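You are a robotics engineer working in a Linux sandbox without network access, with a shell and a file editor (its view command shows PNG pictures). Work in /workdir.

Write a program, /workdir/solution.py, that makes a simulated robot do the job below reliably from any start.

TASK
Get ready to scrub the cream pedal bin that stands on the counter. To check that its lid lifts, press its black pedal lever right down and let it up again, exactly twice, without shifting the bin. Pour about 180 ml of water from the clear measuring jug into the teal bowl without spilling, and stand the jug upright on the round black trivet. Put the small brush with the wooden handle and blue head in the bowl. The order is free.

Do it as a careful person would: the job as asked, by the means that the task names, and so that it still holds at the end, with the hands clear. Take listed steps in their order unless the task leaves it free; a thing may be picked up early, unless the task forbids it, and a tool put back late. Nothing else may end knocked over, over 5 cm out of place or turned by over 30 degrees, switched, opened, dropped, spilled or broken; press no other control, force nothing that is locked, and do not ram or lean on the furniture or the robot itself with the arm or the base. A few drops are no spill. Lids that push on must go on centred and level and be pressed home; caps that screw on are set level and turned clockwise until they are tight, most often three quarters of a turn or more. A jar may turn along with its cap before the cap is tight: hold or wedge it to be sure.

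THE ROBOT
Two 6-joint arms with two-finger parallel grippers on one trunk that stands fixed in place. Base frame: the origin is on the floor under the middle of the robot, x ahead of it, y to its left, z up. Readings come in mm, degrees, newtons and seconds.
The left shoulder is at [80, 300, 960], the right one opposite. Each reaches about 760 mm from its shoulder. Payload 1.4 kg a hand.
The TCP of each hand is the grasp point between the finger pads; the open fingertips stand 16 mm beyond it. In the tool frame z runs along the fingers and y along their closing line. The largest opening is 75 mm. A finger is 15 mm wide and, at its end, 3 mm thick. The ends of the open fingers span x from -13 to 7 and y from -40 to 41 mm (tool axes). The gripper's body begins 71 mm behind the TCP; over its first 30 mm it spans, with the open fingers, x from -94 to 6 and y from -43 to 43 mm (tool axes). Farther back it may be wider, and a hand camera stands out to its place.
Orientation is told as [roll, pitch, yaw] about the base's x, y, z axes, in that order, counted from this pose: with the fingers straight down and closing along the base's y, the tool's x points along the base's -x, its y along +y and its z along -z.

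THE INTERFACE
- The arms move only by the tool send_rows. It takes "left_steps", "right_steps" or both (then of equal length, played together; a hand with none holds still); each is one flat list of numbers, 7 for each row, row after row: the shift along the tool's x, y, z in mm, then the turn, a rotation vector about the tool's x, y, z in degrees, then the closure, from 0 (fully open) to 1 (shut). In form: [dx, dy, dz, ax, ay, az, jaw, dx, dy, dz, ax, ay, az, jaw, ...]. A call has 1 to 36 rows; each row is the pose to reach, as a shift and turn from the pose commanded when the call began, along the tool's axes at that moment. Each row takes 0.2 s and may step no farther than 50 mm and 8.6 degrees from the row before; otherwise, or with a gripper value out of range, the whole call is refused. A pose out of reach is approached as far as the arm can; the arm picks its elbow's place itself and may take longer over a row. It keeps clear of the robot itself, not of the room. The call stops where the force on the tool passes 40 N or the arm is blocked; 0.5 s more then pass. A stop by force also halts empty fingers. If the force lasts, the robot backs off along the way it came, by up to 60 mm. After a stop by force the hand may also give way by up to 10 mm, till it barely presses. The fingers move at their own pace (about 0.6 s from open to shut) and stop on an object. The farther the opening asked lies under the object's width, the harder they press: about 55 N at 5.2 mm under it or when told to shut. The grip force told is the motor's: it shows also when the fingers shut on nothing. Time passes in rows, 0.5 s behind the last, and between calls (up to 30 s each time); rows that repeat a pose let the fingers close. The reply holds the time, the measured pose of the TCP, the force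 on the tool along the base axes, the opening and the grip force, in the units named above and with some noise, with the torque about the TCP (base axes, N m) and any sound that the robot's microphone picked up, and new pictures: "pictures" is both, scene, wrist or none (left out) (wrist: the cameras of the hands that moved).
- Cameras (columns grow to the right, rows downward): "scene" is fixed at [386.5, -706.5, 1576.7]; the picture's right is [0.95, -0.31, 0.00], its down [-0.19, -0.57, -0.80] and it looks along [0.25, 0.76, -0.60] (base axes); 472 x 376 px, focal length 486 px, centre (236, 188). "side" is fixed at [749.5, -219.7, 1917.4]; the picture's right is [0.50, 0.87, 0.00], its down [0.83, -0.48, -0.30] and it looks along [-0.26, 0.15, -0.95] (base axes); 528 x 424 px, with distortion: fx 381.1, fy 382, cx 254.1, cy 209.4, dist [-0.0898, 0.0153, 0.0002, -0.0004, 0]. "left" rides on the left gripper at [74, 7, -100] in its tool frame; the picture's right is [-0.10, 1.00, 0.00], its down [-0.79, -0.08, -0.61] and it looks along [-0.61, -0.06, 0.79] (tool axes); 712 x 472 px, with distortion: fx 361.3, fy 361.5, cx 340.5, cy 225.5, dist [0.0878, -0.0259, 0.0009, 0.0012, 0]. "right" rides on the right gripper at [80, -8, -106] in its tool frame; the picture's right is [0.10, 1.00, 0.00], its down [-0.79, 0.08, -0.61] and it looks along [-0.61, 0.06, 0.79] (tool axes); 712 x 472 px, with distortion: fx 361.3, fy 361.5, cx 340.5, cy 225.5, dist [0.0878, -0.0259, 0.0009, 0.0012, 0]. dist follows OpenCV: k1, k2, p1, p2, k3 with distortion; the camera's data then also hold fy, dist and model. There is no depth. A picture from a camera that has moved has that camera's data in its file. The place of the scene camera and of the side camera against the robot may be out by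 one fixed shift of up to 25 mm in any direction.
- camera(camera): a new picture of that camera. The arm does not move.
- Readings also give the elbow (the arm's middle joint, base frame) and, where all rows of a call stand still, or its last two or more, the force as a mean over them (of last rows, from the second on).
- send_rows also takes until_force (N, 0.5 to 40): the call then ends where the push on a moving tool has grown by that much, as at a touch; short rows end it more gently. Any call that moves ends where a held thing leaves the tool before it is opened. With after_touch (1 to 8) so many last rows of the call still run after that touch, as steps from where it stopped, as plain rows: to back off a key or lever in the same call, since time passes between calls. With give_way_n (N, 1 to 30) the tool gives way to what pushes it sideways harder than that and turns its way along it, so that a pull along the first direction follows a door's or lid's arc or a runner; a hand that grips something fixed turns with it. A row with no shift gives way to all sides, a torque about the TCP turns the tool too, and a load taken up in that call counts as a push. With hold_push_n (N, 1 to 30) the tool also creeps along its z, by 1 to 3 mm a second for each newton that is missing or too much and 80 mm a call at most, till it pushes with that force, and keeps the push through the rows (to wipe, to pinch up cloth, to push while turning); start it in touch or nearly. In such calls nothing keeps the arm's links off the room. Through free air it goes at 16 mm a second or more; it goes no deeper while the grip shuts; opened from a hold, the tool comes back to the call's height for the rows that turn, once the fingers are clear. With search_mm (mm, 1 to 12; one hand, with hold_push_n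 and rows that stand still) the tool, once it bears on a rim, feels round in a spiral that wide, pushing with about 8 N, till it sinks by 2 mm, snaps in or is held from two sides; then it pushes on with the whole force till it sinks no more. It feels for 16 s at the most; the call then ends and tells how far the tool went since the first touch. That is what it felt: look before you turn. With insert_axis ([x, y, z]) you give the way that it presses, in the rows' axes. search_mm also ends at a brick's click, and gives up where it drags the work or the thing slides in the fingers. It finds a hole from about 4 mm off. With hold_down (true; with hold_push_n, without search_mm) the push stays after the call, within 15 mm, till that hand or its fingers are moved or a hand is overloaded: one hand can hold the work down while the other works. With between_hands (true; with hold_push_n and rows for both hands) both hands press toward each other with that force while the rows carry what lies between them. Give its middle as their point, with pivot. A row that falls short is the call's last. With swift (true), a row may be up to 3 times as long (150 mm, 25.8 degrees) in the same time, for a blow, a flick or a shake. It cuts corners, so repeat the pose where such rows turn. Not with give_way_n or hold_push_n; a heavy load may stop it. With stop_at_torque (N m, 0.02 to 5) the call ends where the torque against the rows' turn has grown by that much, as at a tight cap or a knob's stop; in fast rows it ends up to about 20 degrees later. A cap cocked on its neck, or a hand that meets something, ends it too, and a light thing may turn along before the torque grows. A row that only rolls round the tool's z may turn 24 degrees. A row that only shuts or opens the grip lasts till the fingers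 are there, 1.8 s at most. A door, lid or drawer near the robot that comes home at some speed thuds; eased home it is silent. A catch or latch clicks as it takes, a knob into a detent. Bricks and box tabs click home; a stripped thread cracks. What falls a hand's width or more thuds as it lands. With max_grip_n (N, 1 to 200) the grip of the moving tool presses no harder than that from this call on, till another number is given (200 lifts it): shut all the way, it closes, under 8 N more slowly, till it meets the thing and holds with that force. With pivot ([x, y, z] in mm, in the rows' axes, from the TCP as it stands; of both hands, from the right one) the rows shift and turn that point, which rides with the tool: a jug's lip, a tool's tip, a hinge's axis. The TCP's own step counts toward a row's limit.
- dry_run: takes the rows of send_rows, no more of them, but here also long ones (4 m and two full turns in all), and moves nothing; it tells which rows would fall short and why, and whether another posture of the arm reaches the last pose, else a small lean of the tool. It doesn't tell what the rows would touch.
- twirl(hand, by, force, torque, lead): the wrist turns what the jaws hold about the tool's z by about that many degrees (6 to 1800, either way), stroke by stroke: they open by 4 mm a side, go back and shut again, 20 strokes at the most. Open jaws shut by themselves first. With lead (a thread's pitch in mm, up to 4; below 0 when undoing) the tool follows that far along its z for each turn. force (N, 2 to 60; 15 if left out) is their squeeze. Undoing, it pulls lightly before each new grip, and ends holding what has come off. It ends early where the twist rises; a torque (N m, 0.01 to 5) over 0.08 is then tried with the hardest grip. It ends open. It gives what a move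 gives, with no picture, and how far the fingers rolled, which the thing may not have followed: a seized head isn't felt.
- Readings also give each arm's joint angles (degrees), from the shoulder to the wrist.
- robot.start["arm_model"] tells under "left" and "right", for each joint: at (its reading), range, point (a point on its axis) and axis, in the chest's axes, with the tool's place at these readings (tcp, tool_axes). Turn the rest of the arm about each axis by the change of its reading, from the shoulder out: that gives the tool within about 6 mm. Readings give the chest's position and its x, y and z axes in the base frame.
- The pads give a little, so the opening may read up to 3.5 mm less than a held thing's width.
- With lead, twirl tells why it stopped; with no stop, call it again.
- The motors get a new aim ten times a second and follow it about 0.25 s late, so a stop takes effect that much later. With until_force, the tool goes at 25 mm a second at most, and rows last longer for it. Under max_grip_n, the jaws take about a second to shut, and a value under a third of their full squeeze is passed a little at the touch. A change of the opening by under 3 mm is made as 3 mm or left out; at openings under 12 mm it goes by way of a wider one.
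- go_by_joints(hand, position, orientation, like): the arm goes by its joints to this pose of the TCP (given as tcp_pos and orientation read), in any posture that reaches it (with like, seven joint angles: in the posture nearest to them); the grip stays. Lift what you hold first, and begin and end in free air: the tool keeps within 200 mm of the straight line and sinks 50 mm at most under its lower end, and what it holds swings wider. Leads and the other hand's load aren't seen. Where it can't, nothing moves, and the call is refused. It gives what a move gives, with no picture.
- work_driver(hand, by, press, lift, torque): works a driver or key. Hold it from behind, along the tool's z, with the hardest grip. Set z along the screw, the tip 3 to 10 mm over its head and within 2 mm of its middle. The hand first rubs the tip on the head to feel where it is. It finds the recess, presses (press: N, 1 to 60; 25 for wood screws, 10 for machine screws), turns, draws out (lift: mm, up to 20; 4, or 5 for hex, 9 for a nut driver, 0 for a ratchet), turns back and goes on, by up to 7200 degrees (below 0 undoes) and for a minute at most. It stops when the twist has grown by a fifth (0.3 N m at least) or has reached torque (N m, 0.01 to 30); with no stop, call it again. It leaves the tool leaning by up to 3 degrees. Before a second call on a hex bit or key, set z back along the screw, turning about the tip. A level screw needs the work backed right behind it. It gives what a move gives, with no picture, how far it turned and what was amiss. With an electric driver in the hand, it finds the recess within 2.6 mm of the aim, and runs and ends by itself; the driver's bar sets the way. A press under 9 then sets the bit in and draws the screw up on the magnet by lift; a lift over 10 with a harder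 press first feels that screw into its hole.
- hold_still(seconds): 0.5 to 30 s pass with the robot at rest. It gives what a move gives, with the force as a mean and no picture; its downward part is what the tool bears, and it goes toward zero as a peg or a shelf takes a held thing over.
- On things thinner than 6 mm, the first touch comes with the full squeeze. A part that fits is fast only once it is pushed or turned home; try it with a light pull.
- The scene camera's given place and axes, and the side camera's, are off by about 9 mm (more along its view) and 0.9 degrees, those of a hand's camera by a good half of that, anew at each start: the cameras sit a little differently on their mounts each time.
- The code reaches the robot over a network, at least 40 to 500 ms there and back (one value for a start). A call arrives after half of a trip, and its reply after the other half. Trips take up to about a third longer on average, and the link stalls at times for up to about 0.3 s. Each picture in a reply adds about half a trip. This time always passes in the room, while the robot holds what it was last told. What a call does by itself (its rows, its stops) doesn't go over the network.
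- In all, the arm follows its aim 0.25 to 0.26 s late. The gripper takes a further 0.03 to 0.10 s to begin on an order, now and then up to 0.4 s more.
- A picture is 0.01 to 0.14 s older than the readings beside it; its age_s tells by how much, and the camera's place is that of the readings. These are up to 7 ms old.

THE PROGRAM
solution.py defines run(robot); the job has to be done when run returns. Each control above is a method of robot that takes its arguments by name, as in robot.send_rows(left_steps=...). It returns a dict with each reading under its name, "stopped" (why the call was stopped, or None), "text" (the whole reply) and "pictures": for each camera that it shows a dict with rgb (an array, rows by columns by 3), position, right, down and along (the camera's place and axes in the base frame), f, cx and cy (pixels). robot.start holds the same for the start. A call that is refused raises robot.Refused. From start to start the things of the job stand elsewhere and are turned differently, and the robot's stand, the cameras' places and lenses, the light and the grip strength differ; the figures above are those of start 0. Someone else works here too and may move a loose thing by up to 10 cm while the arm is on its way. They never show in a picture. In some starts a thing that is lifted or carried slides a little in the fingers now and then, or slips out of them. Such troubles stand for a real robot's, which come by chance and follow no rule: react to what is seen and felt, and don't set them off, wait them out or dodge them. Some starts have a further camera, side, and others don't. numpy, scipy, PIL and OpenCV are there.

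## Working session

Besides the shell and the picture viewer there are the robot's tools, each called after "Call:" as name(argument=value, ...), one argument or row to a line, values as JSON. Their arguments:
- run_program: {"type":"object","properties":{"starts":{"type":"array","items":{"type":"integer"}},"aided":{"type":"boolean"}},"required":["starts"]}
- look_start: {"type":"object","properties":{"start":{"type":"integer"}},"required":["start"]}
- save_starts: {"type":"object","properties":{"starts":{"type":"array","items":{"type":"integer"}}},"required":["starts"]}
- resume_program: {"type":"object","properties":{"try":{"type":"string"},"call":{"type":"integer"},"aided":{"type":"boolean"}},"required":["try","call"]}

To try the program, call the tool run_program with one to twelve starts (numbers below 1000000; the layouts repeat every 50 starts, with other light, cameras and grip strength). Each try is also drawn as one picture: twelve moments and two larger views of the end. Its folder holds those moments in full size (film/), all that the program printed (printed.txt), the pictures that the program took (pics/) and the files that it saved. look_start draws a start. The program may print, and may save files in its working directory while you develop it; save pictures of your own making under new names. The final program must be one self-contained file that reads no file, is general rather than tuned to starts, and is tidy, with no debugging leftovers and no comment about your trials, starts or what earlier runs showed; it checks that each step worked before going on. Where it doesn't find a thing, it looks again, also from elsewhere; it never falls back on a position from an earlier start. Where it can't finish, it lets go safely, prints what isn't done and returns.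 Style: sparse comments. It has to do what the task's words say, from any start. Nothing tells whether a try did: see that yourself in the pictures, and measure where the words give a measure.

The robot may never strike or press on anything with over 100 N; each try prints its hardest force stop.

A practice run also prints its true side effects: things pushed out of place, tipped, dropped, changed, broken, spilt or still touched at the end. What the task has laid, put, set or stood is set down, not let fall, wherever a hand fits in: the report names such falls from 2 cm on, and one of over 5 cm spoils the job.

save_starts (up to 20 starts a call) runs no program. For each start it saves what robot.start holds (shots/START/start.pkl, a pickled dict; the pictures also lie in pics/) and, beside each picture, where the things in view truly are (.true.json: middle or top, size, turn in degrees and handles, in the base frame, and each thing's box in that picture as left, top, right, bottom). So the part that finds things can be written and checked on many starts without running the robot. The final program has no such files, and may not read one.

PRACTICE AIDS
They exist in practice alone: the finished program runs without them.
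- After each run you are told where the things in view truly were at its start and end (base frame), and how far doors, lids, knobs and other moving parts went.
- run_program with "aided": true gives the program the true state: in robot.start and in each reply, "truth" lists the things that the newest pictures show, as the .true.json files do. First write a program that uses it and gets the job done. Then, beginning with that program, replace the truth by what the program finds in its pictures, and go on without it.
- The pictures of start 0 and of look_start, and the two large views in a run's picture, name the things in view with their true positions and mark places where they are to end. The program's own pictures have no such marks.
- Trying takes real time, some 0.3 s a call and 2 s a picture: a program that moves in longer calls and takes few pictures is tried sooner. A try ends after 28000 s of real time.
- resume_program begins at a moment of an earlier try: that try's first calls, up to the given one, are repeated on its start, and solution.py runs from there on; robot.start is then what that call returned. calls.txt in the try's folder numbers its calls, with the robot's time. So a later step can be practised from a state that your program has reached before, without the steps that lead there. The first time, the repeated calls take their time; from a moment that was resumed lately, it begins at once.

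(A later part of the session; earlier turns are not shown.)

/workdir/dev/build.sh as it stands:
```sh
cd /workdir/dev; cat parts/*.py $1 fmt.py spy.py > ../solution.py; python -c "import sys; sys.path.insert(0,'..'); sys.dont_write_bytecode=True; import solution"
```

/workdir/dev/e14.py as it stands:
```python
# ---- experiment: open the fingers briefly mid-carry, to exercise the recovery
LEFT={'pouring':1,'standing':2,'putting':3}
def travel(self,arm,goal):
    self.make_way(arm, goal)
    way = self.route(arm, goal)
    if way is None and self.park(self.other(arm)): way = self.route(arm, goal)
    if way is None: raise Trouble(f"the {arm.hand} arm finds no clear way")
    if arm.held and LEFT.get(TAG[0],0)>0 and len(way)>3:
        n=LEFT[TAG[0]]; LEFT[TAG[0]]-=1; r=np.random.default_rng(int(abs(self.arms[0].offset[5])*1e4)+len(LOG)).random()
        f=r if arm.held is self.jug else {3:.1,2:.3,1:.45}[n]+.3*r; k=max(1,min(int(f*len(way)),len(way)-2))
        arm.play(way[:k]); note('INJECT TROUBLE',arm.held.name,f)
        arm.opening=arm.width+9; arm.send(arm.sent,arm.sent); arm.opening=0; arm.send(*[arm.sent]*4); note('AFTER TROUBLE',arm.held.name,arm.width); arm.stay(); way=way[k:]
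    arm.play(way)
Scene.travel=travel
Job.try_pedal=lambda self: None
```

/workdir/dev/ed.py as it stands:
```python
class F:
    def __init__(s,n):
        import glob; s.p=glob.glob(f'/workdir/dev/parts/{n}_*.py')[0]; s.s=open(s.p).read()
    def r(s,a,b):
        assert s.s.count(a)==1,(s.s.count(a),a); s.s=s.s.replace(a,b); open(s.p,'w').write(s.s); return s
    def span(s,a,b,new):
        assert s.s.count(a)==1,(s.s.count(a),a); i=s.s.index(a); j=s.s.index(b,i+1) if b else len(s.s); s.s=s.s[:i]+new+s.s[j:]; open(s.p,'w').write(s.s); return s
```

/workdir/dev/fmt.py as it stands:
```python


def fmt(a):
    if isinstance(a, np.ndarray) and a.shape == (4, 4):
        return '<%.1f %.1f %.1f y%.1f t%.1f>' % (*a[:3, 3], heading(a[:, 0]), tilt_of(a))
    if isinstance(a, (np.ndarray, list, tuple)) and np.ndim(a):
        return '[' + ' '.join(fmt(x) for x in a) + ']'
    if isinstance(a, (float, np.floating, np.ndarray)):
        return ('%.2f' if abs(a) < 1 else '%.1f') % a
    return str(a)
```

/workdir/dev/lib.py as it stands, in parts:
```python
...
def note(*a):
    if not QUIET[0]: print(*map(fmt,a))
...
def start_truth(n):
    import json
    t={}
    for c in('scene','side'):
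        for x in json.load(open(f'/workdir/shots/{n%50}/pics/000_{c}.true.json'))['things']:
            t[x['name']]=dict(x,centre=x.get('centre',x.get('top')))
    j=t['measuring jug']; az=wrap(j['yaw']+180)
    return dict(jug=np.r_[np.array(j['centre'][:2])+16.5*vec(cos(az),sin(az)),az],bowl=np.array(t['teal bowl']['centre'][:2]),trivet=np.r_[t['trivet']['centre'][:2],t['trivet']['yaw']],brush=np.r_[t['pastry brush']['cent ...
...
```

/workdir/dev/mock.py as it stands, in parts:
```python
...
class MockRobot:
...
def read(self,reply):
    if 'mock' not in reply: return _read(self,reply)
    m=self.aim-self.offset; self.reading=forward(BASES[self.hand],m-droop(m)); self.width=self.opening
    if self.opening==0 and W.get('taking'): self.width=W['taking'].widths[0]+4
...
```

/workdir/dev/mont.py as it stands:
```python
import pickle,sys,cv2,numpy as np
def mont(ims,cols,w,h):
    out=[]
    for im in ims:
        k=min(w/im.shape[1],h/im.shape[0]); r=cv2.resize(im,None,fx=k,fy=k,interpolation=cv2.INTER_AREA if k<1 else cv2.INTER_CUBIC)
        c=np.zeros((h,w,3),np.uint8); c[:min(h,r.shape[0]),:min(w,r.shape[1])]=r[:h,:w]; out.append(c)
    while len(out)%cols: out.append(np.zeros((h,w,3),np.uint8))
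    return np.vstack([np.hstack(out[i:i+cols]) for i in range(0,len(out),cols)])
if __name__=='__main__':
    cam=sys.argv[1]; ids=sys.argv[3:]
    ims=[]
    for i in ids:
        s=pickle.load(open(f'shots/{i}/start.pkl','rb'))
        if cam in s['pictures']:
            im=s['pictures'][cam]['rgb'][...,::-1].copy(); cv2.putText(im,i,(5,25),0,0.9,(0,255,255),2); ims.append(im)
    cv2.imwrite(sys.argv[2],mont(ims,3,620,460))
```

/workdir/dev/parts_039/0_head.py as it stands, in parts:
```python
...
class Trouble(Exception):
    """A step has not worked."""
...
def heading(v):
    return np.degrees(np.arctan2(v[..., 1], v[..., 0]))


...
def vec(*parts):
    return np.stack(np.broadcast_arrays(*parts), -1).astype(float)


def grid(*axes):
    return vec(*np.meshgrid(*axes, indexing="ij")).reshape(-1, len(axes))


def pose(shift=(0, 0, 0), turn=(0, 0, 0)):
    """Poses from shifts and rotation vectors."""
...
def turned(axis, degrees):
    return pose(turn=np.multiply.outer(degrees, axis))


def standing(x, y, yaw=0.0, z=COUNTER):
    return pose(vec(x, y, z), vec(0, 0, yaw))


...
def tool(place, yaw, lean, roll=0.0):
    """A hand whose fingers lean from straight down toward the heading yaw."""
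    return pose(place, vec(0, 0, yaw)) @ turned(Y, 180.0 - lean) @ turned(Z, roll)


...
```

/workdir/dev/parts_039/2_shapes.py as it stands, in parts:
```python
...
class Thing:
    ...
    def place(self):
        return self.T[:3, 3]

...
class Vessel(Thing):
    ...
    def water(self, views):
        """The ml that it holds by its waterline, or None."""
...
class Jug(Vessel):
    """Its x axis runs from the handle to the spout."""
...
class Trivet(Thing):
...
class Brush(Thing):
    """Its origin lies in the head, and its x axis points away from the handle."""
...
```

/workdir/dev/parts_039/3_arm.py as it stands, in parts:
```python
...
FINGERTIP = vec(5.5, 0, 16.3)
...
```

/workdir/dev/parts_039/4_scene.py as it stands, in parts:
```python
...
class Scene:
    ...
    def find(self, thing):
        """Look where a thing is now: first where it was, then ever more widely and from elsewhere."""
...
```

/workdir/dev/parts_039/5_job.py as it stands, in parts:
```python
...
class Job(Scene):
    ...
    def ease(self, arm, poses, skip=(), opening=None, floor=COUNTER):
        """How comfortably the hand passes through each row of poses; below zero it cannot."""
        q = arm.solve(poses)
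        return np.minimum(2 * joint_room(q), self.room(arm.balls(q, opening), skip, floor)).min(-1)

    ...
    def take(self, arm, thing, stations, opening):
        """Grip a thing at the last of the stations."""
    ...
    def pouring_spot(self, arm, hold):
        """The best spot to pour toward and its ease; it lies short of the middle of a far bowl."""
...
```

```bash
cd /workdir/dev && cat > t82.py <<'EOF'
import sys
A=sys.argv; sys.argv=['x']; __name__='m'
exec(open('/workdir/dev/mock.py').read())
job=Job(MockRobot(0))
for T in (standing(709,-155,151),standing(648,-169,147),standing(682,-113,132),standing(496,-188,173,Trivet.TOP),standing(740,-160,90),standing(780,-160,90),standing(800,-160,90)):
    print(fmt(T))
    for lean,h in((68,81),(78,93)):
      r=[]
      for skew in (-14,0,14,20):
        best=-999
        for arm in job.arms:
            for side in (1,-1):
                st=pose(-96*X,side*skew*Z)@tool(vec(0,-side*vec(119,64,9),vec(121,86,81)+h-81),90*side,lean)
                best=max(best,job.ease(arm,T@st,[job.jug],40)+10)
        r.append(best)
      print('   ',lean,np.array(r))
EOF
python t82.py; python - <<'EOF'
import sys
sys.path.insert(0,'/workdir/dev')
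exec(open('/workdir/dev/lib.py').read())
for n in range(30):
    try: t=start_truth(n); print(n,t['jug'].round(),t['bowl'].round(),t['trivet'].round(),t['brush'].round())
    except KeyError: pass
EOF
```

```text
<709.0 -155.0 915.0 y151.0 t0.0>
    68 [-26. -26. -26. -26.]
    78 [-26. -26. -26. -26.]
<648.0 -169.0 915.0 y147.0 t0.0>
    68 [-26.  -26.   13.3  35.7]
    78 [-26.  -26.   23.1  23.1]
<682.0 -113.0 915.0 y132.0 t0.0>
    68 [-26.  -26.   31.4  35.7]
    78 [-26.   23.1  23.1  23.1]
<496.0 -188.0 933.0 y173.0 t0.0>
    68 [-26.  -26.   -2.7  43.9]
    78 [-26.  -26.    3.   24.5]
<740.0 -160.0 915.0 y90.0 t0.0>
    68 [35.7 35.7 35.7 35.7]
    78 [23.1 23.1 23.1 23.1]
<780.0 -160.0 915.0 y90.0 t0.0>
    68 [-26.   -4.9 -26.  -26. ]
    78 [23.1 23.1 23.1 22.5]
<800.0 -160.0 915.0 y90.0 t0.0>
    68 [-26. -26. -26. -26.]
    78 [ 10.   18.2 -18.3 -26. ]
0 [ 745. -208.   84.] [630. -20.] [ 560. -240.  -90.] [550. -98.   0.]
1 [ 730. -148.   90.] [630.  30.] [ 551. -228.  -89.] [550. -48.   0.]
2 [ 630. -148.   90.] [530.  30.] [ 441. -260. -177.] [450. -48.   0.]
3 [ 741. -173.   95.] [630.  30.] [ 547. -275.   76.] [559. -88.  -3.]
4 [ 695. -224.   91.] [580. -20.] [ 486. -247. -172.] [500. -98.   0.]
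5 [ 737. -283.  -83.] [630.  30.] [ 560. -190.  -90.] [550. -48.   0.]
6 [ 730. -148.   90.] [630.  30.] [ 547. -199. -169.] [550. -48.   0.]
7 [ 630. -148.   90.] [530.  30.] [ 452. -214. -179.] [450. -48.   0.]
8 [ 617. -185.  -91.] [530.  30.] [ 439. -214.   83.] [450. -48.   0.]
9 [ 630. -148.   90.] [530.  30.] [ 448. -199. -100.] [450. -48.   0.]
10 [ 630. -148.   90.] [530.  30.] [ 451. -278.  -82.] [450. -48.   0.]
11 [ 699. -116.   90.] [580.  80.] [ 534. -170. -179.] [500.   2.   0.]
12 [680. -98.  90.] [580.  80.] [ 493. -208.    2.] [500.   2.   0.]
13 [ 730. -198.   90.] [630. -20.] [ 541. -268. -172.] [550. -98.   0.]
14 [ 630. -148.   90.] [530.  30.] [ 457. -211. -175.] [450. -48.   0.]
15 [ 730. -148.   90.] [630.  30.] [ 545. -193.    5.] [550. -48.   0.]
16 [ 630. -198.   90.] [530. -20.] [ 443. -289.    0.] [450. -98.   0.]
17 [ 729. -191.   85.] [630.  30.] [ 534. -174.   -1.] [550. -48.   0.]
18 [ 630. -148.   90.] [530.  30.] [ 448. -241.  -80.] [450. -48.   0.]
19 [ 630. -148.   90.] [530.  30.] [ 449. -249.   -1.] [450. -48.   0.]
20 [ 680. -148.   90.] [580.  30.] [ 508. -219. -176.] [500. -48.   0.]
21 [ 730. -148.   90.] [630.  30.] [ 541. -186.    2.] [550. -48.   0.]
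22 [ 646. -165.   85.] [530.  30.] [ 444. -248.   -4.] [450. -48.   0.]
23 [ 630. -148.   90.] [530.  30.] [ 438. -276.  -95.] [450. -48.   0.]
24 [ 680. -198.   90.] [580. -20.] [ 500. -306. -170.] [452. -22. -83.]
25 [ 630. -148.   90.] [530.  30.] [ 445. -218.  -10.] [450. -48.   0.]
26 [730. -48.  90.] [630. 130.] [ 544. -167.  -90.] [550.  52.   0.]
27 [ 580. -198.   90.] [480. -20.] [ 397. -240.   -2.] [400. -98.   0.]
28 [ 630. -148.   90.] [530.  30.] [ 451. -206.  -98.] [450. -48.   0.]
29 [ 752. -166.   90.] [630.  30.] [ 572. -283.  -99.] [550. -48.   0.]
```

```bash
cd /workdir/dev && python - <<'EOF'
from ed import F
F(5).span('''    def take_jug(self):''','''        toward_robot = unit''','''    def jug_grasp(self):
        """The arm and the stations for the plainest grasp across the handle that it can also pour with."""
        for skew, lean in grid((0, 17), (68, 78)):
            options = []
            for arm in self.arms:
                for side in (1, -1):
                    places = vec(0, -side * vec(119, 64, 9), vec(121, 86, 81) + 1.2 * (lean - 68))
                    stations = pose(-96 * X, side * skew * Z) @ tool(places, 90 * side, lean)
                    ease = self.ease(arm, self.jug.T @ stations, [self.jug], 40) + 10
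                    if self.bowl.T is not None:
                        ease = min(ease, self.pouring_spot(arm, inv(stations[-1]) @ self.jug.seat(stations[-1]))[1])
                    options.append((ease, arm, stations))
            note("take_jug", skew, lean, [o[0] for o in options])
            ease, arm, stations = max(options, key=lambda option: option[0])
            if ease >= 0:
                return arm, stations
        raise Trouble("the jug's handle is out of reach")

    def take_jug(self):
        jug = self.jug
        self.find(jug)
        if jug.ml is None:
            jug.ml = jug.water({*self.known, *jug.views})
        if jug.ml is None:
            raise Trouble("the water in the jug is not to be seen")
        arm, stations = self.jug_grasp()
        self.take(arm, jug, stations, 40)
''').r('(10, 25, 50, 85)','(10, 25, 50, 95)').r('''        brush, options = self.brush, []
''','''        brush, options = self.brush, []
        level = Brush.rolled(-heading(brush.T[2, [2, 1]]))
''').r('grasp = tool((along, 0, -2), yaw, lean)','grasp = level @ tool((along, 0, -2), yaw, lean)')
F(2).span('''        """The squeeze turns''','''    def weight(self, T):''','''        """The squeeze turns the handle square and a little toward the hand, and the weight dips the spout."""
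        handle, side = vec(-96, 0, grasp[2, 3]), np.sign(grasp[1, 3])
        turn = (0, 1.75 + 0.45 * side, heading(grasp[:, 2]) + 1.2 + 92.4 * side)
        return pose(handle, turn) @ pose(0.5 * X - 3 * side * Y - handle)

''').r('''    def weight(self, T):
        return 0.25''','''    @staticmethod
    def rolled(degrees):
        return pose(5.5 * Z, degrees * X) @ pose(-5.5 * Z)

    def seat(self, grasp):
        return self.rolled(np.degrees(np.arctan(grasp[2, 1] / grasp[1, 1])))

    def weight(self, T):
        return 0.25''')
EOF
python - <<'EOF'
import sys
sys.path.insert(0,'/workdir/dev')
exec(open('/workdir/dev/lib.py').read())
np.set_printoptions(precision=3)
j=Jug()
for side in(1,-1):
  for skew in (0,17):
    g=pose(-96*X,side*skew*Z)@tool(vec(0,-side*9,81),90*side,68); print(side,skew); print((inv(g)@j.seat(g))[:3])
b=Brush(); T=standing(500,0,30)@turned(Y,5)@turned(X,38)
for yaw in (0,180):
    g=Brush.rolled(-heading(T[2,[2,1]]))@tool((-135,0,-2),yaw,30)@pose(-FINGERTIP); print((T@g)[:3]); print((inv(g)@b.seat(g))[:3])
EOF
```

```text
1 0
[[  0.029  -0.374  -0.927  73.368]
 [ -1.     -0.021  -0.023 -94.679]
 [ -0.011   0.927  -0.375  40.425]]
1 17
[[  0.029  -0.377  -0.926  73.23 ]
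 [ -1.     -0.021  -0.022 -94.709]
 [ -0.011   0.926  -0.378  40.667]]
-1 0
[[ 0.059  0.373 -0.926 76.222]
 [ 0.997 -0.063  0.038 93.319]
 [-0.044 -0.926 -0.375 37.304]]
-1 17
[[ 0.059  0.378 -0.924 76.001]
 [ 0.997 -0.063  0.038 93.377]
 [-0.044 -0.924 -0.381 37.722]]
[[ -0.785  -0.5     0.366 383.337]
 [ -0.453   0.866   0.211 -71.266]
 [ -0.423  -0.     -0.906 940.709]]
[[  -0.866    0.      -0.5   -112.413]
 [   0.       1.       0.      -0.   ]
 [   0.5      0.      -0.866   82.068]]
[[  0.709   0.5    -0.497 389.181]
 [  0.41   -0.866  -0.287 -67.892]
 [ -0.574   0.     -0.819 940.119]]
[[  0.866  -0.     -0.5   121.413]
 [ -0.     -1.     -0.     -0.   ]
 [ -0.5     0.     -0.866 -52.932]]
```

```bash
cd /workdir/dev && cat spy.py && (sed "s/^LEFT=.*/LEFT={'putting':2}/; s/{3:.1,2:.3,1:.45}/{2:.05,1:.35}/" e14.py; cat <<'EOF'
_grid=grid
def grid(*a):
    g=_grid(*a)
    if len(a)==2 and type(a[0]) is tuple and a[0]==(0,17): return np.roll(g,-CH[0],0)
    return g
CH=[0]
_jg=Job.jug_grasp
def jug_grasp(self):
    x,y=self.jug.place[:2]; CH[0]=CH[0] or min([(745,-208,1),(730,-148,2),(630,-148,3),(695,-224,2),(737,-283,1),(617,-185,2),(680,-98,3),(580,-198,1)],key=lambda c:np.hypot(c[0]-x,c[1]-y))[2]
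    return _jg(self)
Job.jug_grasp=jug_grasp
EOF
) > e15.py && sh build.sh e15.py && python mock.py "range(0,30,4)" "[0]" x | cut -c1-220
```

```text
# ---- dev only
import pickle, time, traceback
VIEWS = []; LOG = []; TAG = ['']
NAMES = {'jug': 'measuring jug', 'bowl': 'teal bowl', 'brush': 'pastry brush', 'trivet': 'trivet', 'bin': 'pedal bin'}
def true_of(name):
    for x in (LOG[-1][2].get('truth') or []) if LOG else []:
        if x['name'] == NAMES[name] and 'centre' in x:
            c, yaw = np.array(x['centre']), x['yaw']
            if name == 'jug' and x['tilt'] < 10: yaw = wrap(yaw + 180); c = c + vec(16.5 * cos(yaw), 16.5 * sin(yaw), -72)
            if name == 'brush': c = c + 74 * vec(cos(yaw) * cos(x['tilt']), sin(yaw) * cos(x['tilt']), -sin(x['tilt'])) - 5.5 * Z
            return 'TRUE<%.0f %.0f %.0f y%.0f t%.0f>' % (*c, yaw, x['tilt'])
    return ''
def note(*a):
    if a[0] == 'STEP': TAG[0] = a[1].split()[0]
    t = true_of(a[1]) if len(a) > 1 and isinstance(a[1], str) and a[1] in NAMES and a[0] not in ('look_at', 'water') else ''
    with open('notes.txt', 'a') as f: print('%d/%d' % (len(LOG), len(VIEWS) - 1), *map(fmt, a), t, file=f)
def pedal(arm):
    return [x.get('now') for x in LOG[-1][2].get('truth') or [] if x['name'] == 'pedal']
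_picture = Arm.picture
def _pic(self):
    v = _picture(self); v.tag = TAG[0]; v.n = len(LOG); v.truth = LOG[-1][2].get('truth'); v.hold = self.hold; v.mount = self.mount; VIEWS.append(v); return v
Arm.picture = _pic
_play = Arm.play
def _pl(self, way, push=0.0):
    try: _play(self, way, push)
    finally: LOG[-1][1].update(hand=self.hand, aim=self.aim, q=self.q, trim=self.trim, sense=self.sense, base=self.base, held=self.held and self.held.name, hold=self.hold)
Arm.play = _pl
class Spy:
    def __init__(s, robot): s.r = robot; s.start = robot.start; s.Refused = robot.Refused
    def __getattr__(s, n):
        def f(**kw):
            r = getattr(s.r, n)(**kw); LOG.append((n, {k: v for k, v in kw.items() if 'steps' not in k}, {k: v for k, v in r.items() if k != 'pictures'}))
            if r.get('sound'): note('SOUND', r['sound'])
            if r.get('stopped'): note('STOPPED', r['stopped'])
            return r
        return f
_run = run
def run(robot):
    t = time.process_time()
    try: _run(Spy(robot))
    finally:
        pickle.dump(([dict({k: x for k, x in v.__dict__.items() if k not in ('arm', 'blurred', 'edges', 'features', 'free', 'tints', 'redness')}, hand=v.arm.hand, free=v.free > 0) for v in VIEWS], LOG), open('views.pkl', 'wb'))
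        note('cpu', round(time.process_time() - t), 'time', LOG[-1][2].get('t'))
0 0  ['lay 30 38.1', 'take_brush right 37.8 -135.0 55.0 True', 'take_jug 0.00 68.0 [-127.1 -26.0 -135.7 17'] {'50.0', '21.4'} 3s 777 shown 0.57 route 7 [] ['The bowl holds about 180 ml.']
4 0  ['lay 30 23.8', 'take_brush right 23.8 -135.0 45.0 True', 'take_jug 0.00 68.0 [-124.4 -26.0 -136.7 18'] {'41.8', '49.7'} 2s 766 shown 0.5 route 6 [] ['The bowl holds about 180 ml.']
8 0  ['lay -30 21.7', 'take_brush left 21.7 -135.0 40.0 True', 'take_jug 0.00 68.0 [-16.8 -132.8 32.4 -136'] {'39.3', '49.7'} 2s 858 shown 0.22 route 21 [] ['The bowl holds about 180 ml.']
12 0  ['lay -20 34.1', 'take_brush left 34.1 -135.0 45.0 True', 'take_jug 0.00 68.0 [-128.8 -26.0 -136.7 17'] {'41.5', '50.0'} 2s 804 shown 0.54 route 10 [] ['The bowl holds about 180 ml.']
16 0  ['lay -30 32.6', 'take_brush left 32.6 -135.0 45.0 True', 'take_jug 0.00 68.0 [-125.6 -26.0 -138.6 17'] {'43.6', '50.0'} 2s 820 shown 0.54 route 7 [] ['The bowl holds about 180 ml.']
20 0  ['lay -30 26.0', 'take_brush left 26.0 -135.0 45.0 True', 'take_jug 0.00 68.0 [-127.2 -26.0 -137.1 17'] {'50.0', '41.8'} 3s 766 shown 0.5 route 9 [] ['The bowl holds about 180 ml.']
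24 0  ['lay -30 13.0', 'take_brush left 12.0 -150.0 45.0 True', 'take_jug 0.00 68.0 [-125.6 -26.0 -137.2 17'] {'50.0', '42.6'} 3s 744 shown 0.59 route 4 [] ['The bowl holds about 180 ml.']
28 0  ['lay -30 21.7', 'take_brush left 21.7 -135.0 40.0 True', 'take_jug 0.00 68.0 [-127.4 -26.0 -138.4 17'] {'50.0', '43.0'} 3s 849 shown 0.53 route 7 [] ['The bowl holds about 180 ml.']
```

Call:
run_program(
  starts=[150,151,152,154,255,208,162,177],
  aided=true,
)

```text
start 150: the program ran to its end; ended at 557 s after 242 calls; force stops 0; side effects: none; picture: runs/040_start150/film.png
truly, at the start (base frame, mm): pedal middle [570.0, 200.0, 954.0], turned to -0.0 degrees (shut 0.0, open 6.0); measuring jug middle [743.0, -224.0, 987.0], turned -96.0 degrees; teal bowl middle [630.0, -20.0, 949.0], turned -90.0 degrees; trivet top [560.0, -240.0, 933.0], turned -90.0 degrees; pastry brush middle [550.0, -98.0, 921.0], turned 0.0 degrees; trivet middle [560.0, -240.0, 924.0], turned -90.0 degrees; front right burner knob middle [574.0, 570.0, 848.0], turned to 0.0 degrees (shut 0.0, open 190.0); pedal bin middle [720.0, 200.0, 1087.0], turned -90.0 degrees; top kitchen unit drawer middle [788.0, 194.0, 790.0], slid to 0.0 (shut 0.0, open 635.0); left pot cupboard door middle [517.0, -334.0, 518.0], turned to 0.0 degrees (shut 0.0, open 108.0)
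truly, at the end (base frame, mm): pedal middle [570.0, 200.0, 954.0], turned to -0.0 degrees (shut 0.0, open 6.0); measuring jug middle [569.0, -257.0, 1005.0], turned -59.0 degrees; teal bowl middle [630.0, -20.0, 949.0], turned -90.0 degrees; trivet top [560.0, -240.0, 933.0], turned -90.0 degrees; pastry brush middle [592.0, -45.0, 976.0], turned 31.0 degrees; mushroom gills middle [563.0, -584.0, 940.0], turned -90.0 degrees; mushroom gills middle [571.0, -574.0, 940.0], turned -90.0 degrees; mushroom gills middle [562.0, -606.0, 940.0], turned -90.0 degrees; mushroom gills middle [590.0, -571.0, 940.0], turned -90.0 degrees; mushroom gills middle [566.0, -622.0, 940.0], turned -90.0 degrees; mushroom stem middle [590.0, -600.0, 951.0], turned -90.0 degrees; trivet middle [560.0, -240.0, 924.0], turned -90.0 degrees; portobello mushroom middle [590.0, -600.0, 933.0], turned -90.0 degrees; mushroom gills middle [609.0, -574.0, 940.0], turned -90.0 degrees; mushroom gills middle [578.0, -628.0, 940.0], turned -90.0 degrees; mushroom gills middle [617.0, -584.0, 940.0], turned -90.0 degrees
truly, parts that move: pedal turns from 0 (shut) to 6 (open) degrees: -0 at the start, -0 to -0 on the way, -0 at the end; front right burner knob turns from 0 (shut) to 190 (open) degrees: 0 at the start, 0 to 0 on the way, 0 at the end; top kitchen unit drawer slides from 0 (shut) to 635 (open) mm: 0 at the start, 0 to 0 on the way, 0 at the end; left pot cupboard door turns from 0 (shut) to 108 (open) degrees: 0 at the start, 0 to 0 on the way, 0 at the end; pedal bin lid turns from 0 (shut) to 94 (open) degrees: -0 at the start, -0 to -0 on the way, -0 at the end
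The bowl holds about 169 ml.

start 151: the program ran to its end; ended at 612 s after 300 calls; force stops 0; side effects: none; picture: runs/040_start151/film.png
truly, at the start (base frame, mm): pedal middle [570.0, 250.0, 954.0], turned to -0.0 degrees (shut 0.0, open 6.0); measuring jug middle [730.0, -165.0, 987.0], turned -90.0 degrees; teal bowl middle [630.0, 30.0, 949.0], turned -90.0 degrees; trivet top [551.0, -228.0, 933.0], turned -89.0 degrees; pastry brush middle [550.0, -48.0, 921.0], turned 0.0 degrees; trivet middle [551.0, -228.0, 924.0], turned -89.0 degrees; pedal bin middle [720.0, 250.0, 1087.0], turned -90.0 degrees; mushroom gills middle [571.0, -524.0, 940.0], turned -90.0 degrees; mushroom gills middle [563.0, -534.0, 940.0], turned -90.0 degrees; mushroom gills middle [590.0, -521.0, 940.0], turned -90.0 degrees; mushroom gills middle [562.0, -556.0, 940.0], turned -90.0 degrees; front right burner knob middle [574.0, 620.0, 848.0], turned to 0.0 degrees (shut 0.0, open 190.0); mushroom gills middle [609.0, -524.0, 940.0], turned -90.0 degrees; mushroom gills middle [566.0, -572.0, 940.0], turned -90.0 degrees; portobello mushroom middle [590.0, -550.0, 933.0], turned -90.0 degrees; mushroom stem middle [590.0, -550.0, 951.0], turned -90.0 degrees
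truly, at the end (base frame, mm): pedal middle [570.0, 250.0, 954.0], turned to -0.0 degrees (shut 0.0, open 6.0); measuring jug middle [783.0, -143.0, 987.0], turned -51.0 degrees; teal bowl middle [630.0, 30.0, 949.0], turned -90.0 degrees; trivet top [549.0, -228.0, 933.0], turned -90.0 degrees; pastry brush middle [587.0, 45.0, 977.0], turned -19.0 degrees; mushroom gills middle [563.0, -534.0, 940.0], turned -90.0 degrees; mushroom gills middle [562.0, -556.0, 940.0], turned -90.0 degrees; mushroom gills middle [571.0, -524.0, 940.0], turned -90.0 degrees; mushroom gills middle [566.0, -572.0, 940.0], turned -90.0 degrees; mushroom gills middle [590.0, -521.0, 940.0], turned -90.0 degrees; mushroom stem middle [590.0, -550.0, 951.0], turned -90.0 degrees; mushroom gills middle [578.0, -578.0, 940.0], turned -90.0 degrees; portobello mushroom middle [590.0, -550.0, 933.0], turned -90.0 degrees; mushroom gills middle [609.0, -524.0, 940.0], turned -90.0 degrees; trivet middle [549.0, -228.0, 924.0], turned -90.0 degrees; mushroom gills middle [602.0, -578.0, 940.0], turned -90.0 degrees
truly, parts that move: pedal turns from 0 (shut) to 6 (open) degrees: -0 at the start, -0 to -0 on the way, -0 at the end; front right burner knob turns from 0 (shut) to 190 (open) degrees: 0 at the start, 0 to 0 on the way, 0 at the end; pedal bin lid turns from 0 (shut) to 94 (open) degrees: -0 at the start, -0 to -0 on the way, -0 at the end; top kitchen unit drawer slides from 0 (shut) to 635 (open) mm: 0 at the start, 0 to 0 on the way, 0 at the end
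Not done: pouring 180 ml into the bowl (the jug's handle is out of reach)
Not done: standing the jug on the trivet (the jug's handle is out of reach)
Not done: getting the bowl's level to 180 ml (no water shows in the bowl)

start 152: the program ran to its end; ended at 696 s after 354 calls; force stops 0; side effects: none; picture: runs/040_start152/film.png
truly, at the start (base frame, mm): pedal middle [470.0, 250.0, 954.0], turned to -0.0 degrees (shut 0.0, open 6.0); measuring jug middle [630.0, -165.0, 987.0], turned -90.0 degrees; teal bowl middle [530.0, 30.0, 949.0], turned -90.0 degrees; trivet top [441.0, -260.0, 933.0], turned -177.0 degrees; pastry brush middle [450.0, -48.0, 921.0], turned 0.0 degrees; mushroom gills middle [463.0, -534.0, 940.0], turned -90.0 degrees; mushroom gills middle [462.0, -556.0, 940.0], turned -90.0 degrees; mushroom gills middle [471.0, -524.0, 940.0], turned -90.0 degrees; mushroom gills middle [466.0, -572.0, 940.0], turned -90.0 degrees; mushroom gills middle [490.0, -521.0, 940.0], turned -90.0 degrees; mushroom stem middle [490.0, -550.0, 951.0], turned -90.0 degrees; portobello mushroom middle [490.0, -550.0, 933.0], turned -90.0 degrees; mushroom gills middle [478.0, -578.0, 940.0], turned -90.0 degrees; mushroom gills middle [509.0, -524.0, 940.0], turned -90.0 degrees; trivet middle [441.0, -260.0, 924.0], turned -177.0 degrees; mushroom gills middle [502.0, -578.0, 940.0], turned -90.0 degrees
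truly, at the end (base frame, mm): pedal middle [470.0, 250.0, 954.0], turned to -0.0 degrees (shut 0.0, open 6.0); measuring jug middle [458.0, -273.0, 1005.0], turned -71.0 degrees; teal bowl middle [530.0, 30.0, 949.0], turned -90.0 degrees; trivet top [441.0, -260.0, 933.0], turned -177.0 degrees; pastry brush middle [492.0, 52.0, 977.0], turned -30.0 degrees; mushroom gills middle [463.0, -534.0, 940.0], turned -90.0 degrees; mushroom gills middle [471.0, -524.0, 940.0], turned -90.0 degrees; mushroom gills middle [462.0, -556.0, 940.0], turned -90.0 degrees; mushroom gills middle [490.0, -521.0, 940.0], turned -90.0 degrees; mushroom gills middle [466.0, -572.0, 940.0], turned -90.0 degrees; mushroom stem middle [490.0, -550.0, 951.0], turned -90.0 degrees; mushroom gills middle [509.0, -524.0, 940.0], turned -90.0 degrees; trivet middle [441.0, -260.0, 924.0], turned -177.0 degrees; portobello mushroom middle [490.0, -550.0, 933.0], turned -90.0 degrees; mushroom gills middle [478.0, -578.0, 940.0], turned -90.0 degrees; mushroom gills middle [517.0, -534.0, 940.0], turned -90.0 degrees
truly, parts that move: pedal turns from 0 (shut) to 6 (open) degrees: -0 at the start, -0 to -0 on the way, -0 at the end; pedal bin lid turns from 0 (shut) to 94 (open) degrees: -0 at the start, -0 to -0 on the way, -0 at the end; front right burner knob turns from 0 (shut) to 190 (open) degrees: 0 at the start, 0 to 0 on the way, 0 at the end; top kitchen unit drawer slides from 0 (shut) to 635 (open) mm: 0 at the start, 0 to 0 on the way, 0 at the end; kitchen timer dial turns from 0 (shut) to 355 (open) degrees: 0 at the start, 0 to 0 on the way, 0 at the end; back right burner knob turns from 0 (shut) to 190 (open) degrees: 0 at the start, 0 to 0 on the way, 0 at the end
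Not done: getting the bowl's level to 180 ml (the bowl holds about 216 ml)

start 154: the program ran to its end; ended at 941 s after 463 calls; force stops 0; side effects: pastry brush was dropped, not set down; pastry brush was let fall 8 cm into its place; picture: runs/040_start154/film.png
truly, at the start (base frame, mm): pedal middle [520.0, 200.0, 954.0], turned to -0.0 degrees (shut 0.0, open 6.0); measuring jug middle [695.0, -240.0, 987.0], turned -89.0 degrees; teal bowl middle [580.0, -20.0, 949.0], turned -90.0 degrees; trivet top [486.0, -247.0, 933.0], turned -172.0 degrees; pastry brush middle [500.0, -98.0, 921.0], turned 0.0 degrees; trivet middle [486.0, -247.0, 924.0], turned -172.0 degrees; front right burner knob middle [524.0, 570.0, 848.0], turned to 0.0 degrees (shut 0.0, open 190.0); mushroom gills middle [521.0, -574.0, 940.0], turned -90.0 degrees; mushroom gills middle [513.0, -584.0, 940.0], turned -90.0 degrees; mushroom gills middle [540.0, -571.0, 940.0], turned -90.0 degrees; mushroom gills middle [512.0, -606.0, 940.0], turned -90.0 degrees; mushroom gills middle [559.0, -574.0, 940.0], turned -90.0 degrees; portobello mushroom middle [540.0, -600.0, 933.0], turned -90.0 degrees; mushroom stem middle [540.0, -600.0, 951.0], turned -90.0 degrees; mushroom gills middle [516.0, -622.0, 940.0], turned -90.0 degrees; pedal bin middle [670.0, 200.0, 1087.0], turned -90.0 degrees
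truly, at the end (base frame, mm): pedal middle [520.0, 200.0, 954.0], turned to -0.0 degrees (shut 0.0, open 6.0); measuring jug middle [503.0, -255.0, 1005.0], turned -48.0 degrees; teal bowl middle [580.0, -20.0, 949.0], turned -90.0 degrees; trivet top [486.0, -247.0, 933.0], turned -172.0 degrees; pastry brush middle [478.0, -76.0, 930.0], turned -14.0 degrees; mushroom gills middle [513.0, -584.0, 940.0], turned -90.0 degrees; mushroom gills middle [521.0, -574.0, 940.0], turned -90.0 degrees; mushroom gills middle [512.0, -606.0, 940.0], turned -90.0 degrees; trivet middle [486.0, -247.0, 924.0], turned -172.0 degrees; mushroom gills middle [540.0, -571.0, 940.0], turned -90.0 degrees; mushroom gills middle [516.0, -622.0, 940.0], turned -90.0 degrees; mushroom stem middle [540.0, -600.0, 951.0], turned -90.0 degrees; mushroom gills middle [559.0, -574.0, 940.0], turned -90.0 degrees; portobello mushroom middle [540.0, -600.0, 933.0], turned -90.0 degrees; mushroom gills middle [528.0, -628.0, 940.0], turned -90.0 degrees; mushroom gills middle [567.0, -584.0, 940.0], turned -90.0 degrees
truly, parts that move: pedal turns from 0 (shut) to 6 (open) degrees: -0 at the start, -0 to -0 on the way, -0 at the end; front right burner knob turns from 0 (shut) to 190 (open) degrees: 0 at the start, 0 to 0 on the way, 0 at the end; left pot cupboard door turns from 0 (shut) to 108 (open) degrees: 0 at the start, 0 to 0 on the way, 0 at the end; pedal bin lid turns from 0 (shut) to 94 (open) degrees: -0 at the start, -0 to -0 on the way, -0 at the end; top kitchen unit drawer slides from 0 (shut) to 635 (open) mm: 0 at the start, 0 to 0 on the way, 0 at the end; kitchen timer dial turns from 0 (shut) to 355 (open) degrees: 0 at the start, 0 to 0 on the way, 0 at the end;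 back right burner knob turns from 0 (shut) to 190 (open) degrees: 0 at the start, 0 to 0 on the way, 0 at the end
Not done: pouring 180 ml into the bowl (the right arm cannot reach far enough)
Not done: getting the bowl's level to 180 ml (no water shows in the bowl)
Not done: putting the brush in the bowl (the brush is no longer where it was)

start 255: the program ran to its end; ended at 546 s after 292 calls; force stops 0; side effects: pastry brush was dropped, not set down; pastry brush was let fall 7 cm into its place; picture: runs/040_start255/film.png
truly, at the start (base frame, mm): pedal middle [570.0, 250.0, 954.0], turned to -0.0 degrees (shut 0.0, open 6.0); measuring jug middle [735.0, -267.0, 987.0], turned 97.0 degrees; teal bowl middle [630.0, 30.0, 949.0], turned -90.0 degrees; trivet top [560.0, -190.0, 933.0], turned -90.0 degrees; pastry brush middle [550.0, -48.0, 921.0], turned 0.0 degrees; trivet middle [560.0, -190.0, 924.0], turned -90.0 degrees; pedal bin middle [720.0, 250.0, 1087.0], turned -90.0 degrees; mushroom gills middle [571.0, -524.0, 940.0], turned -90.0 degrees; mushroom gills middle [563.0, -534.0, 940.0], turned -90.0 degrees; mushroom gills middle [590.0, -521.0, 940.0], turned -90.0 degrees; mushroom gills middle [562.0, -556.0, 940.0], turned -90.0 degrees; front right burner knob middle [574.0, 620.0, 848.0], turned to 0.0 degrees (shut 0.0, open 190.0); mushroom gills middle [609.0, -524.0, 940.0], turned -90.0 degrees; mushroom gills middle [566.0, -572.0, 940.0], turned -90.0 degrees; portobello mushroom middle [590.0, -550.0, 933.0], turned -90.0 degrees; mushroom stem middle [590.0, -550.0, 951.0], turned -90.0 degrees
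truly, at the end (base frame, mm): pedal middle [570.0, 250.0, 954.0], turned to -0.0 degrees (shut 0.0, open 6.0); measuring jug middle [565.0, -179.0, 1005.0], turned 90.0 degrees; teal bowl middle [630.0, 30.0, 949.0], turned -90.0 degrees; trivet top [560.0, -190.0, 933.0], turned -90.0 degrees; pastry brush middle [554.0, -91.0, 930.0], turned -14.0 degrees; mushroom gills middle [563.0, -534.0, 940.0], turned -90.0 degrees; mushroom gills middle [562.0, -556.0, 940.0], turned -90.0 degrees; mushroom gills middle [571.0, -524.0, 940.0], turned -90.0 degrees; mushroom gills middle [566.0, -572.0, 940.0], turned -90.0 degrees; mushroom gills middle [590.0, -521.0, 940.0], turned -90.0 degrees; mushroom stem middle [590.0, -550.0, 951.0], turned -90.0 degrees; mushroom gills middle [578.0, -578.0, 940.0], turned -90.0 degrees; portobello mushroom middle [590.0, -550.0, 933.0], turned -90.0 degrees; mushroom gills middle [609.0, -524.0, 940.0], turned -90.0 degrees; mushroom gills middle [602.0, -578.0, 940.0], turned -90.0 degrees; mushroom gills middle [617.0, -534.0, 940.0], turned -90.0 degrees
truly, parts that move: pedal turns from 0 (shut) to 6 (open) degrees: -0 at the start, -0 to -0 on the way, -0 at the end; front right burner knob turns from 0 (shut) to 190 (open) degrees: 0 at the start, 0 to 0 on the way, 0 at the end; pedal bin lid turns from 0 (shut) to 94 (open) degrees: -0 at the start, -0 to -0 on the way, -0 at the end; top kitchen unit drawer slides from 0 (shut) to 635 (open) mm: 0 at the start, 0 to 0 on the way, 0 at the end
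The bowl holds about 176 ml.
Not done: putting the brush in the bowl (the bowl is out of reach)

start 208: the program ran to its end; ended at 1154 s after 464 calls; force stops 0; side effects: none; picture: runs/040_start208/film.png
truly, at the start (base frame, mm): pedal middle [470.0, 250.0, 954.0], turned to -0.0 degrees (shut 0.0, open 6.0); measuring jug middle [617.0, -169.0, 987.0], turned 89.0 degrees; teal bowl middle [530.0, 30.0, 949.0], turned -90.0 degrees; trivet top [439.0, -214.0, 933.0], turned 83.0 degrees; pastry brush middle [450.0, -48.0, 921.0], turned 0.0 degrees; trivet middle [439.0, -214.0, 924.0], turned 83.0 degrees; mushroom gills middle [471.0, -524.0, 940.0], turned -90.0 degrees; mushroom gills middle [463.0, -534.0, 940.0], turned -90.0 degrees; mushroom gills middle [490.0, -521.0, 940.0], turned -90.0 degrees; mushroom gills middle [462.0, -556.0, 940.0], turned -90.0 degrees; mushroom gills middle [509.0, -524.0, 940.0], turned -90.0 degrees; mushroom gills middle [466.0, -572.0, 940.0], turned -90.0 degrees; portobello mushroom middle [490.0, -550.0, 933.0], turned -90.0 degrees; mushroom stem middle [490.0, -550.0, 951.0], turned -90.0 degrees; mushroom gills middle [517.0, -534.0, 940.0], turned -90.0 degrees; mushroom gills middle [478.0, -578.0, 940.0], turned -90.0 degrees
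truly, at the end (base frame, mm): pedal middle [470.0, 250.0, 954.0], turned to -0.0 degrees (shut 0.0, open 6.0); measuring jug middle [445.0, -196.0, 1005.0], turned 66.0 degrees; teal bowl middle [449.0, 67.0, 949.0], turned -83.0 degrees; trivet top [438.0, -214.0, 933.0], turned 84.0 degrees; pastry brush middle [497.0, 60.0, 976.0], turned -23.0 degrees; mushroom gills middle [463.0, -534.0, 940.0], turned -90.0 degrees; mushroom gills middle [471.0, -524.0, 940.0], turned -90.0 degrees; mushroom gills middle [462.0, -556.0, 940.0], turned -90.0 degrees; mushroom gills middle [490.0, -521.0, 940.0], turned -90.0 degrees; mushroom gills middle [466.0, -572.0, 940.0], turned -90.0 degrees; mushroom stem middle [490.0, -550.0, 951.0], turned -90.0 degrees; portobello mushroom middle [490.0, -550.0, 933.0], turned -90.0 degrees; mushroom gills middle [478.0, -578.0, 940.0], turned -90.0 degrees; mushroom gills middle [509.0, -524.0, 940.0], turned -90.0 degrees; mushroom gills middle [517.0, -534.0, 940.0], turned -90.0 degrees; mushroom gills middle [502.0, -578.0, 940.0], turned -90.0 degrees
truly, parts that move: pedal turns from 0 (shut) to 6 (open) degrees: -0 at the start, -0 to -0 on the way, -0 at the end; pedal bin lid turns from 0 (shut) to 94 (open) degrees: -0 at the start, -0 to -0 on the way, -0 at the end; top kitchen unit drawer slides from 0 (shut) to 635 (open) mm: 0 at the start, 0 to 0 on the way, 0 at the end; kitchen timer dial turns from 0 (shut) to 355 (open) degrees: 0 at the start, 0 to 0 on the way, 0 at the end; back right burner knob turns from 0 (shut) to 190 (open) degrees: 0 at the start, 0 to 0 on the way, 0 at the end
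Not done: pouring 180 ml into the bowl (the right arm does not get to its aim)
Not done: getting the bowl's level to 180 ml (no water shows in the bowl)
Not done: putting the brush in the bowl (the brush is not to be seen)

start 162: the program ran to its end; ended at 947 s after 451 calls; force stops 0; side effects: none; picture: runs/040_start162/film.png
truly, at the start (base frame, mm): pedal middle [520.0, 300.0, 954.0], turned to -0.0 degrees (shut 0.0, open 6.0); measuring jug middle [680.0, -115.0, 987.0], turned -90.0 degrees; teal bowl middle [580.0, 80.0, 949.0], turned -90.0 degrees; trivet top [493.0, -208.0, 933.0], turned 2.0 degrees; pastry brush middle [500.0, 2.0, 921.0], turned 0.0 degrees; trivet middle [493.0, -208.0, 924.0], turned 2.0 degrees; mushroom gills middle [513.0, -484.0, 940.0], turned -90.0 degrees; mushroom gills middle [521.0, -474.0, 940.0], turned -90.0 degrees; mushroom gills middle [512.0, -506.0, 940.0], turned -90.0 degrees; mushroom gills middle [540.0, -471.0, 940.0], turned -90.0 degrees; mushroom gills middle [516.0, -522.0, 940.0], turned -90.0 degrees; mushroom gills middle [559.0, -474.0, 940.0], turned -90.0 degrees; portobello mushroom middle [540.0, -500.0, 933.0], turned -90.0 degrees; mushroom stem middle [540.0, -500.0, 951.0], turned -90.0 degrees; mushroom gills middle [528.0, -528.0, 940.0], turned -90.0 degrees; mushroom gills middle [567.0, -484.0, 940.0], turned -90.0 degrees
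truly, at the end (base frame, mm): pedal middle [520.0, 300.0, 954.0], turned to -0.0 degrees (shut 0.0, open 6.0); measuring jug middle [723.0, -61.0, 987.0], turned -36.0 degrees; teal bowl middle [580.0, 81.0, 949.0], turned -91.0 degrees; trivet top [493.0, -208.0, 933.0], turned 2.0 degrees; pastry brush middle [538.0, 96.0, 977.0], turned -19.0 degrees; mushroom gills middle [513.0, -484.0, 940.0], turned -90.0 degrees; mushroom gills middle [512.0, -506.0, 940.0], turned -90.0 degrees; mushroom gills middle [521.0, -474.0, 940.0], turned -90.0 degrees; mushroom gills middle [516.0, -522.0, 940.0], turned -90.0 degrees; mushroom stem middle [540.0, -500.0, 951.0], turned -90.0 degrees; mushroom gills middle [540.0, -471.0, 940.0], turned -90.0 degrees; mushroom gills middle [528.0, -528.0, 940.0], turned -90.0 degrees; portobello mushroom middle [540.0, -500.0, 933.0], turned -90.0 degrees; mushroom gills middle [559.0, -474.0, 940.0], turned -90.0 degrees; mushroom gills middle [552.0, -528.0, 940.0], turned -90.0 degrees; mushroom gills middle [567.0, -484.0, 940.0], turned -90.0 degrees
truly, parts that move: pedal turns from 0 (shut) to 6 (open) degrees: -0 at the start, -0 to -0 on the way, -0 at the end; pedal bin lid turns from 0 (shut) to 94 (open) degrees: -0 at the start, -0 to -0 on the way, -0 at the end; top kitchen unit drawer slides from 0 (shut) to 635 (open) mm: 0 at the start, 0 to 0 on the way, 0 at the end; kitchen timer dial turns from 0 (shut) to 355 (open) degrees: 0 at the start, 0 to 0 on the way, 0 at the end; front right burner knob turns from 0 (shut) to 190 (open) degrees: 0 at the start, 0 to 0 on the way, 0 at the end
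Not done: pouring 180 ml into the bowl (the jug's handle is out of reach)
Not done: standing the jug on the trivet (the jug's handle is out of reach)
Not done: getting the bowl's level to 180 ml (no water shows in the bowl)

start 177: the program ran to its end; ended at 555 s after 256 calls; force stops 0; side effects: none; picture: runs/040_start177/film.png
truly, at the start (base frame, mm): pedal middle [420.0, 200.0, 954.0], turned to -0.0 degrees (shut 0.0, open 6.0); measuring jug middle [580.0, -215.0, 987.0], turned -90.0 degrees; teal bowl middle [480.0, -20.0, 949.0], turned -90.0 degrees; trivet top [397.0, -240.0, 933.0], turned -2.0 degrees; pastry brush middle [400.0, -98.0, 921.0], turned 0.0 degrees; mushroom gills middle [413.0, -584.0, 940.0], turned -90.0 degrees; mushroom gills middle [421.0, -574.0, 940.0], turned -90.0 degrees; mushroom gills middle [412.0, -606.0, 940.0], turned -90.0 degrees; mushroom gills middle [440.0, -571.0, 940.0], turned -90.0 degrees; mushroom gills middle [416.0, -622.0, 940.0], turned -90.0 degrees; mushroom stem middle [440.0, -600.0, 951.0], turned -90.0 degrees; mushroom gills middle [459.0, -574.0, 940.0], turned -90.0 degrees; portobello mushroom middle [440.0, -600.0, 933.0], turned -90.0 degrees; mushroom gills middle [428.0, -628.0, 940.0], turned -90.0 degrees; mushroom gills middle [467.0, -584.0, 940.0], turned -90.0 degrees; pedal bin middle [570.0, 200.0, 1087.0], turned -90.0 degrees
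truly, at the end (base frame, mm): pedal middle [420.0, 200.0, 954.0], turned to -0.0 degrees (shut 0.0, open 6.0); measuring jug middle [413.0, -257.0, 1005.0], turned -82.0 degrees; teal bowl middle [480.0, -20.0, 949.0], turned -90.0 degrees; trivet top [397.0, -240.0, 933.0], turned -2.0 degrees; pastry brush middle [440.0, -42.0, 977.0], turned 29.0 degrees; mushroom gills middle [413.0, -584.0, 940.0], turned -90.0 degrees; mushroom gills middle [421.0, -574.0, 940.0], turned -90.0 degrees; mushroom gills middle [412.0, -606.0, 940.0], turned -90.0 degrees; mushroom gills middle [440.0, -571.0, 940.0], turned -90.0 degrees; mushroom stem middle [440.0, -600.0, 951.0], turned -90.0 degrees; mushroom gills middle [416.0, -622.0, 940.0], turned -90.0 degrees; mushroom gills middle [459.0, -574.0, 940.0], turned -90.0 degrees; portobello mushroom middle [440.0, -600.0, 933.0], turned -90.0 degrees; trivet middle [397.0, -240.0, 924.0], turned -2.0 degrees; mushroom gills middle [428.0, -628.0, 940.0], turned -90.0 degrees; mushroom gills middle [467.0, -584.0, 940.0], turned -90.0 degrees
truly, parts that move: pedal turns from 0 (shut) to 6 (open) degrees: -0 at the start, -0 to -0 on the way, -0 at the end; pedal bin lid turns from 0 (shut) to 94 (open) degrees: -0 at the start, -0 to -0 on the way, -0 at the end; front right burner knob turns from 0 (shut) to 190 (open) degrees: 0 at the start, 0 to 0 on the way, 0 at the end; top kitchen unit drawer slides from 0 (shut) to 635 (open) mm: 0 at the start, 0 to 0 on the way, 0 at the end; kitchen timer dial turns from 0 (shut) to 355 (open) degrees: 0 at the start, 0 to 0 on the way, 0 at the end; back right burner knob turns from 0 (shut) to 190 (open) degrees: 0 at the start, 0 to 0 on the way, 0 at the end
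The bowl holds about 175 ml.
```

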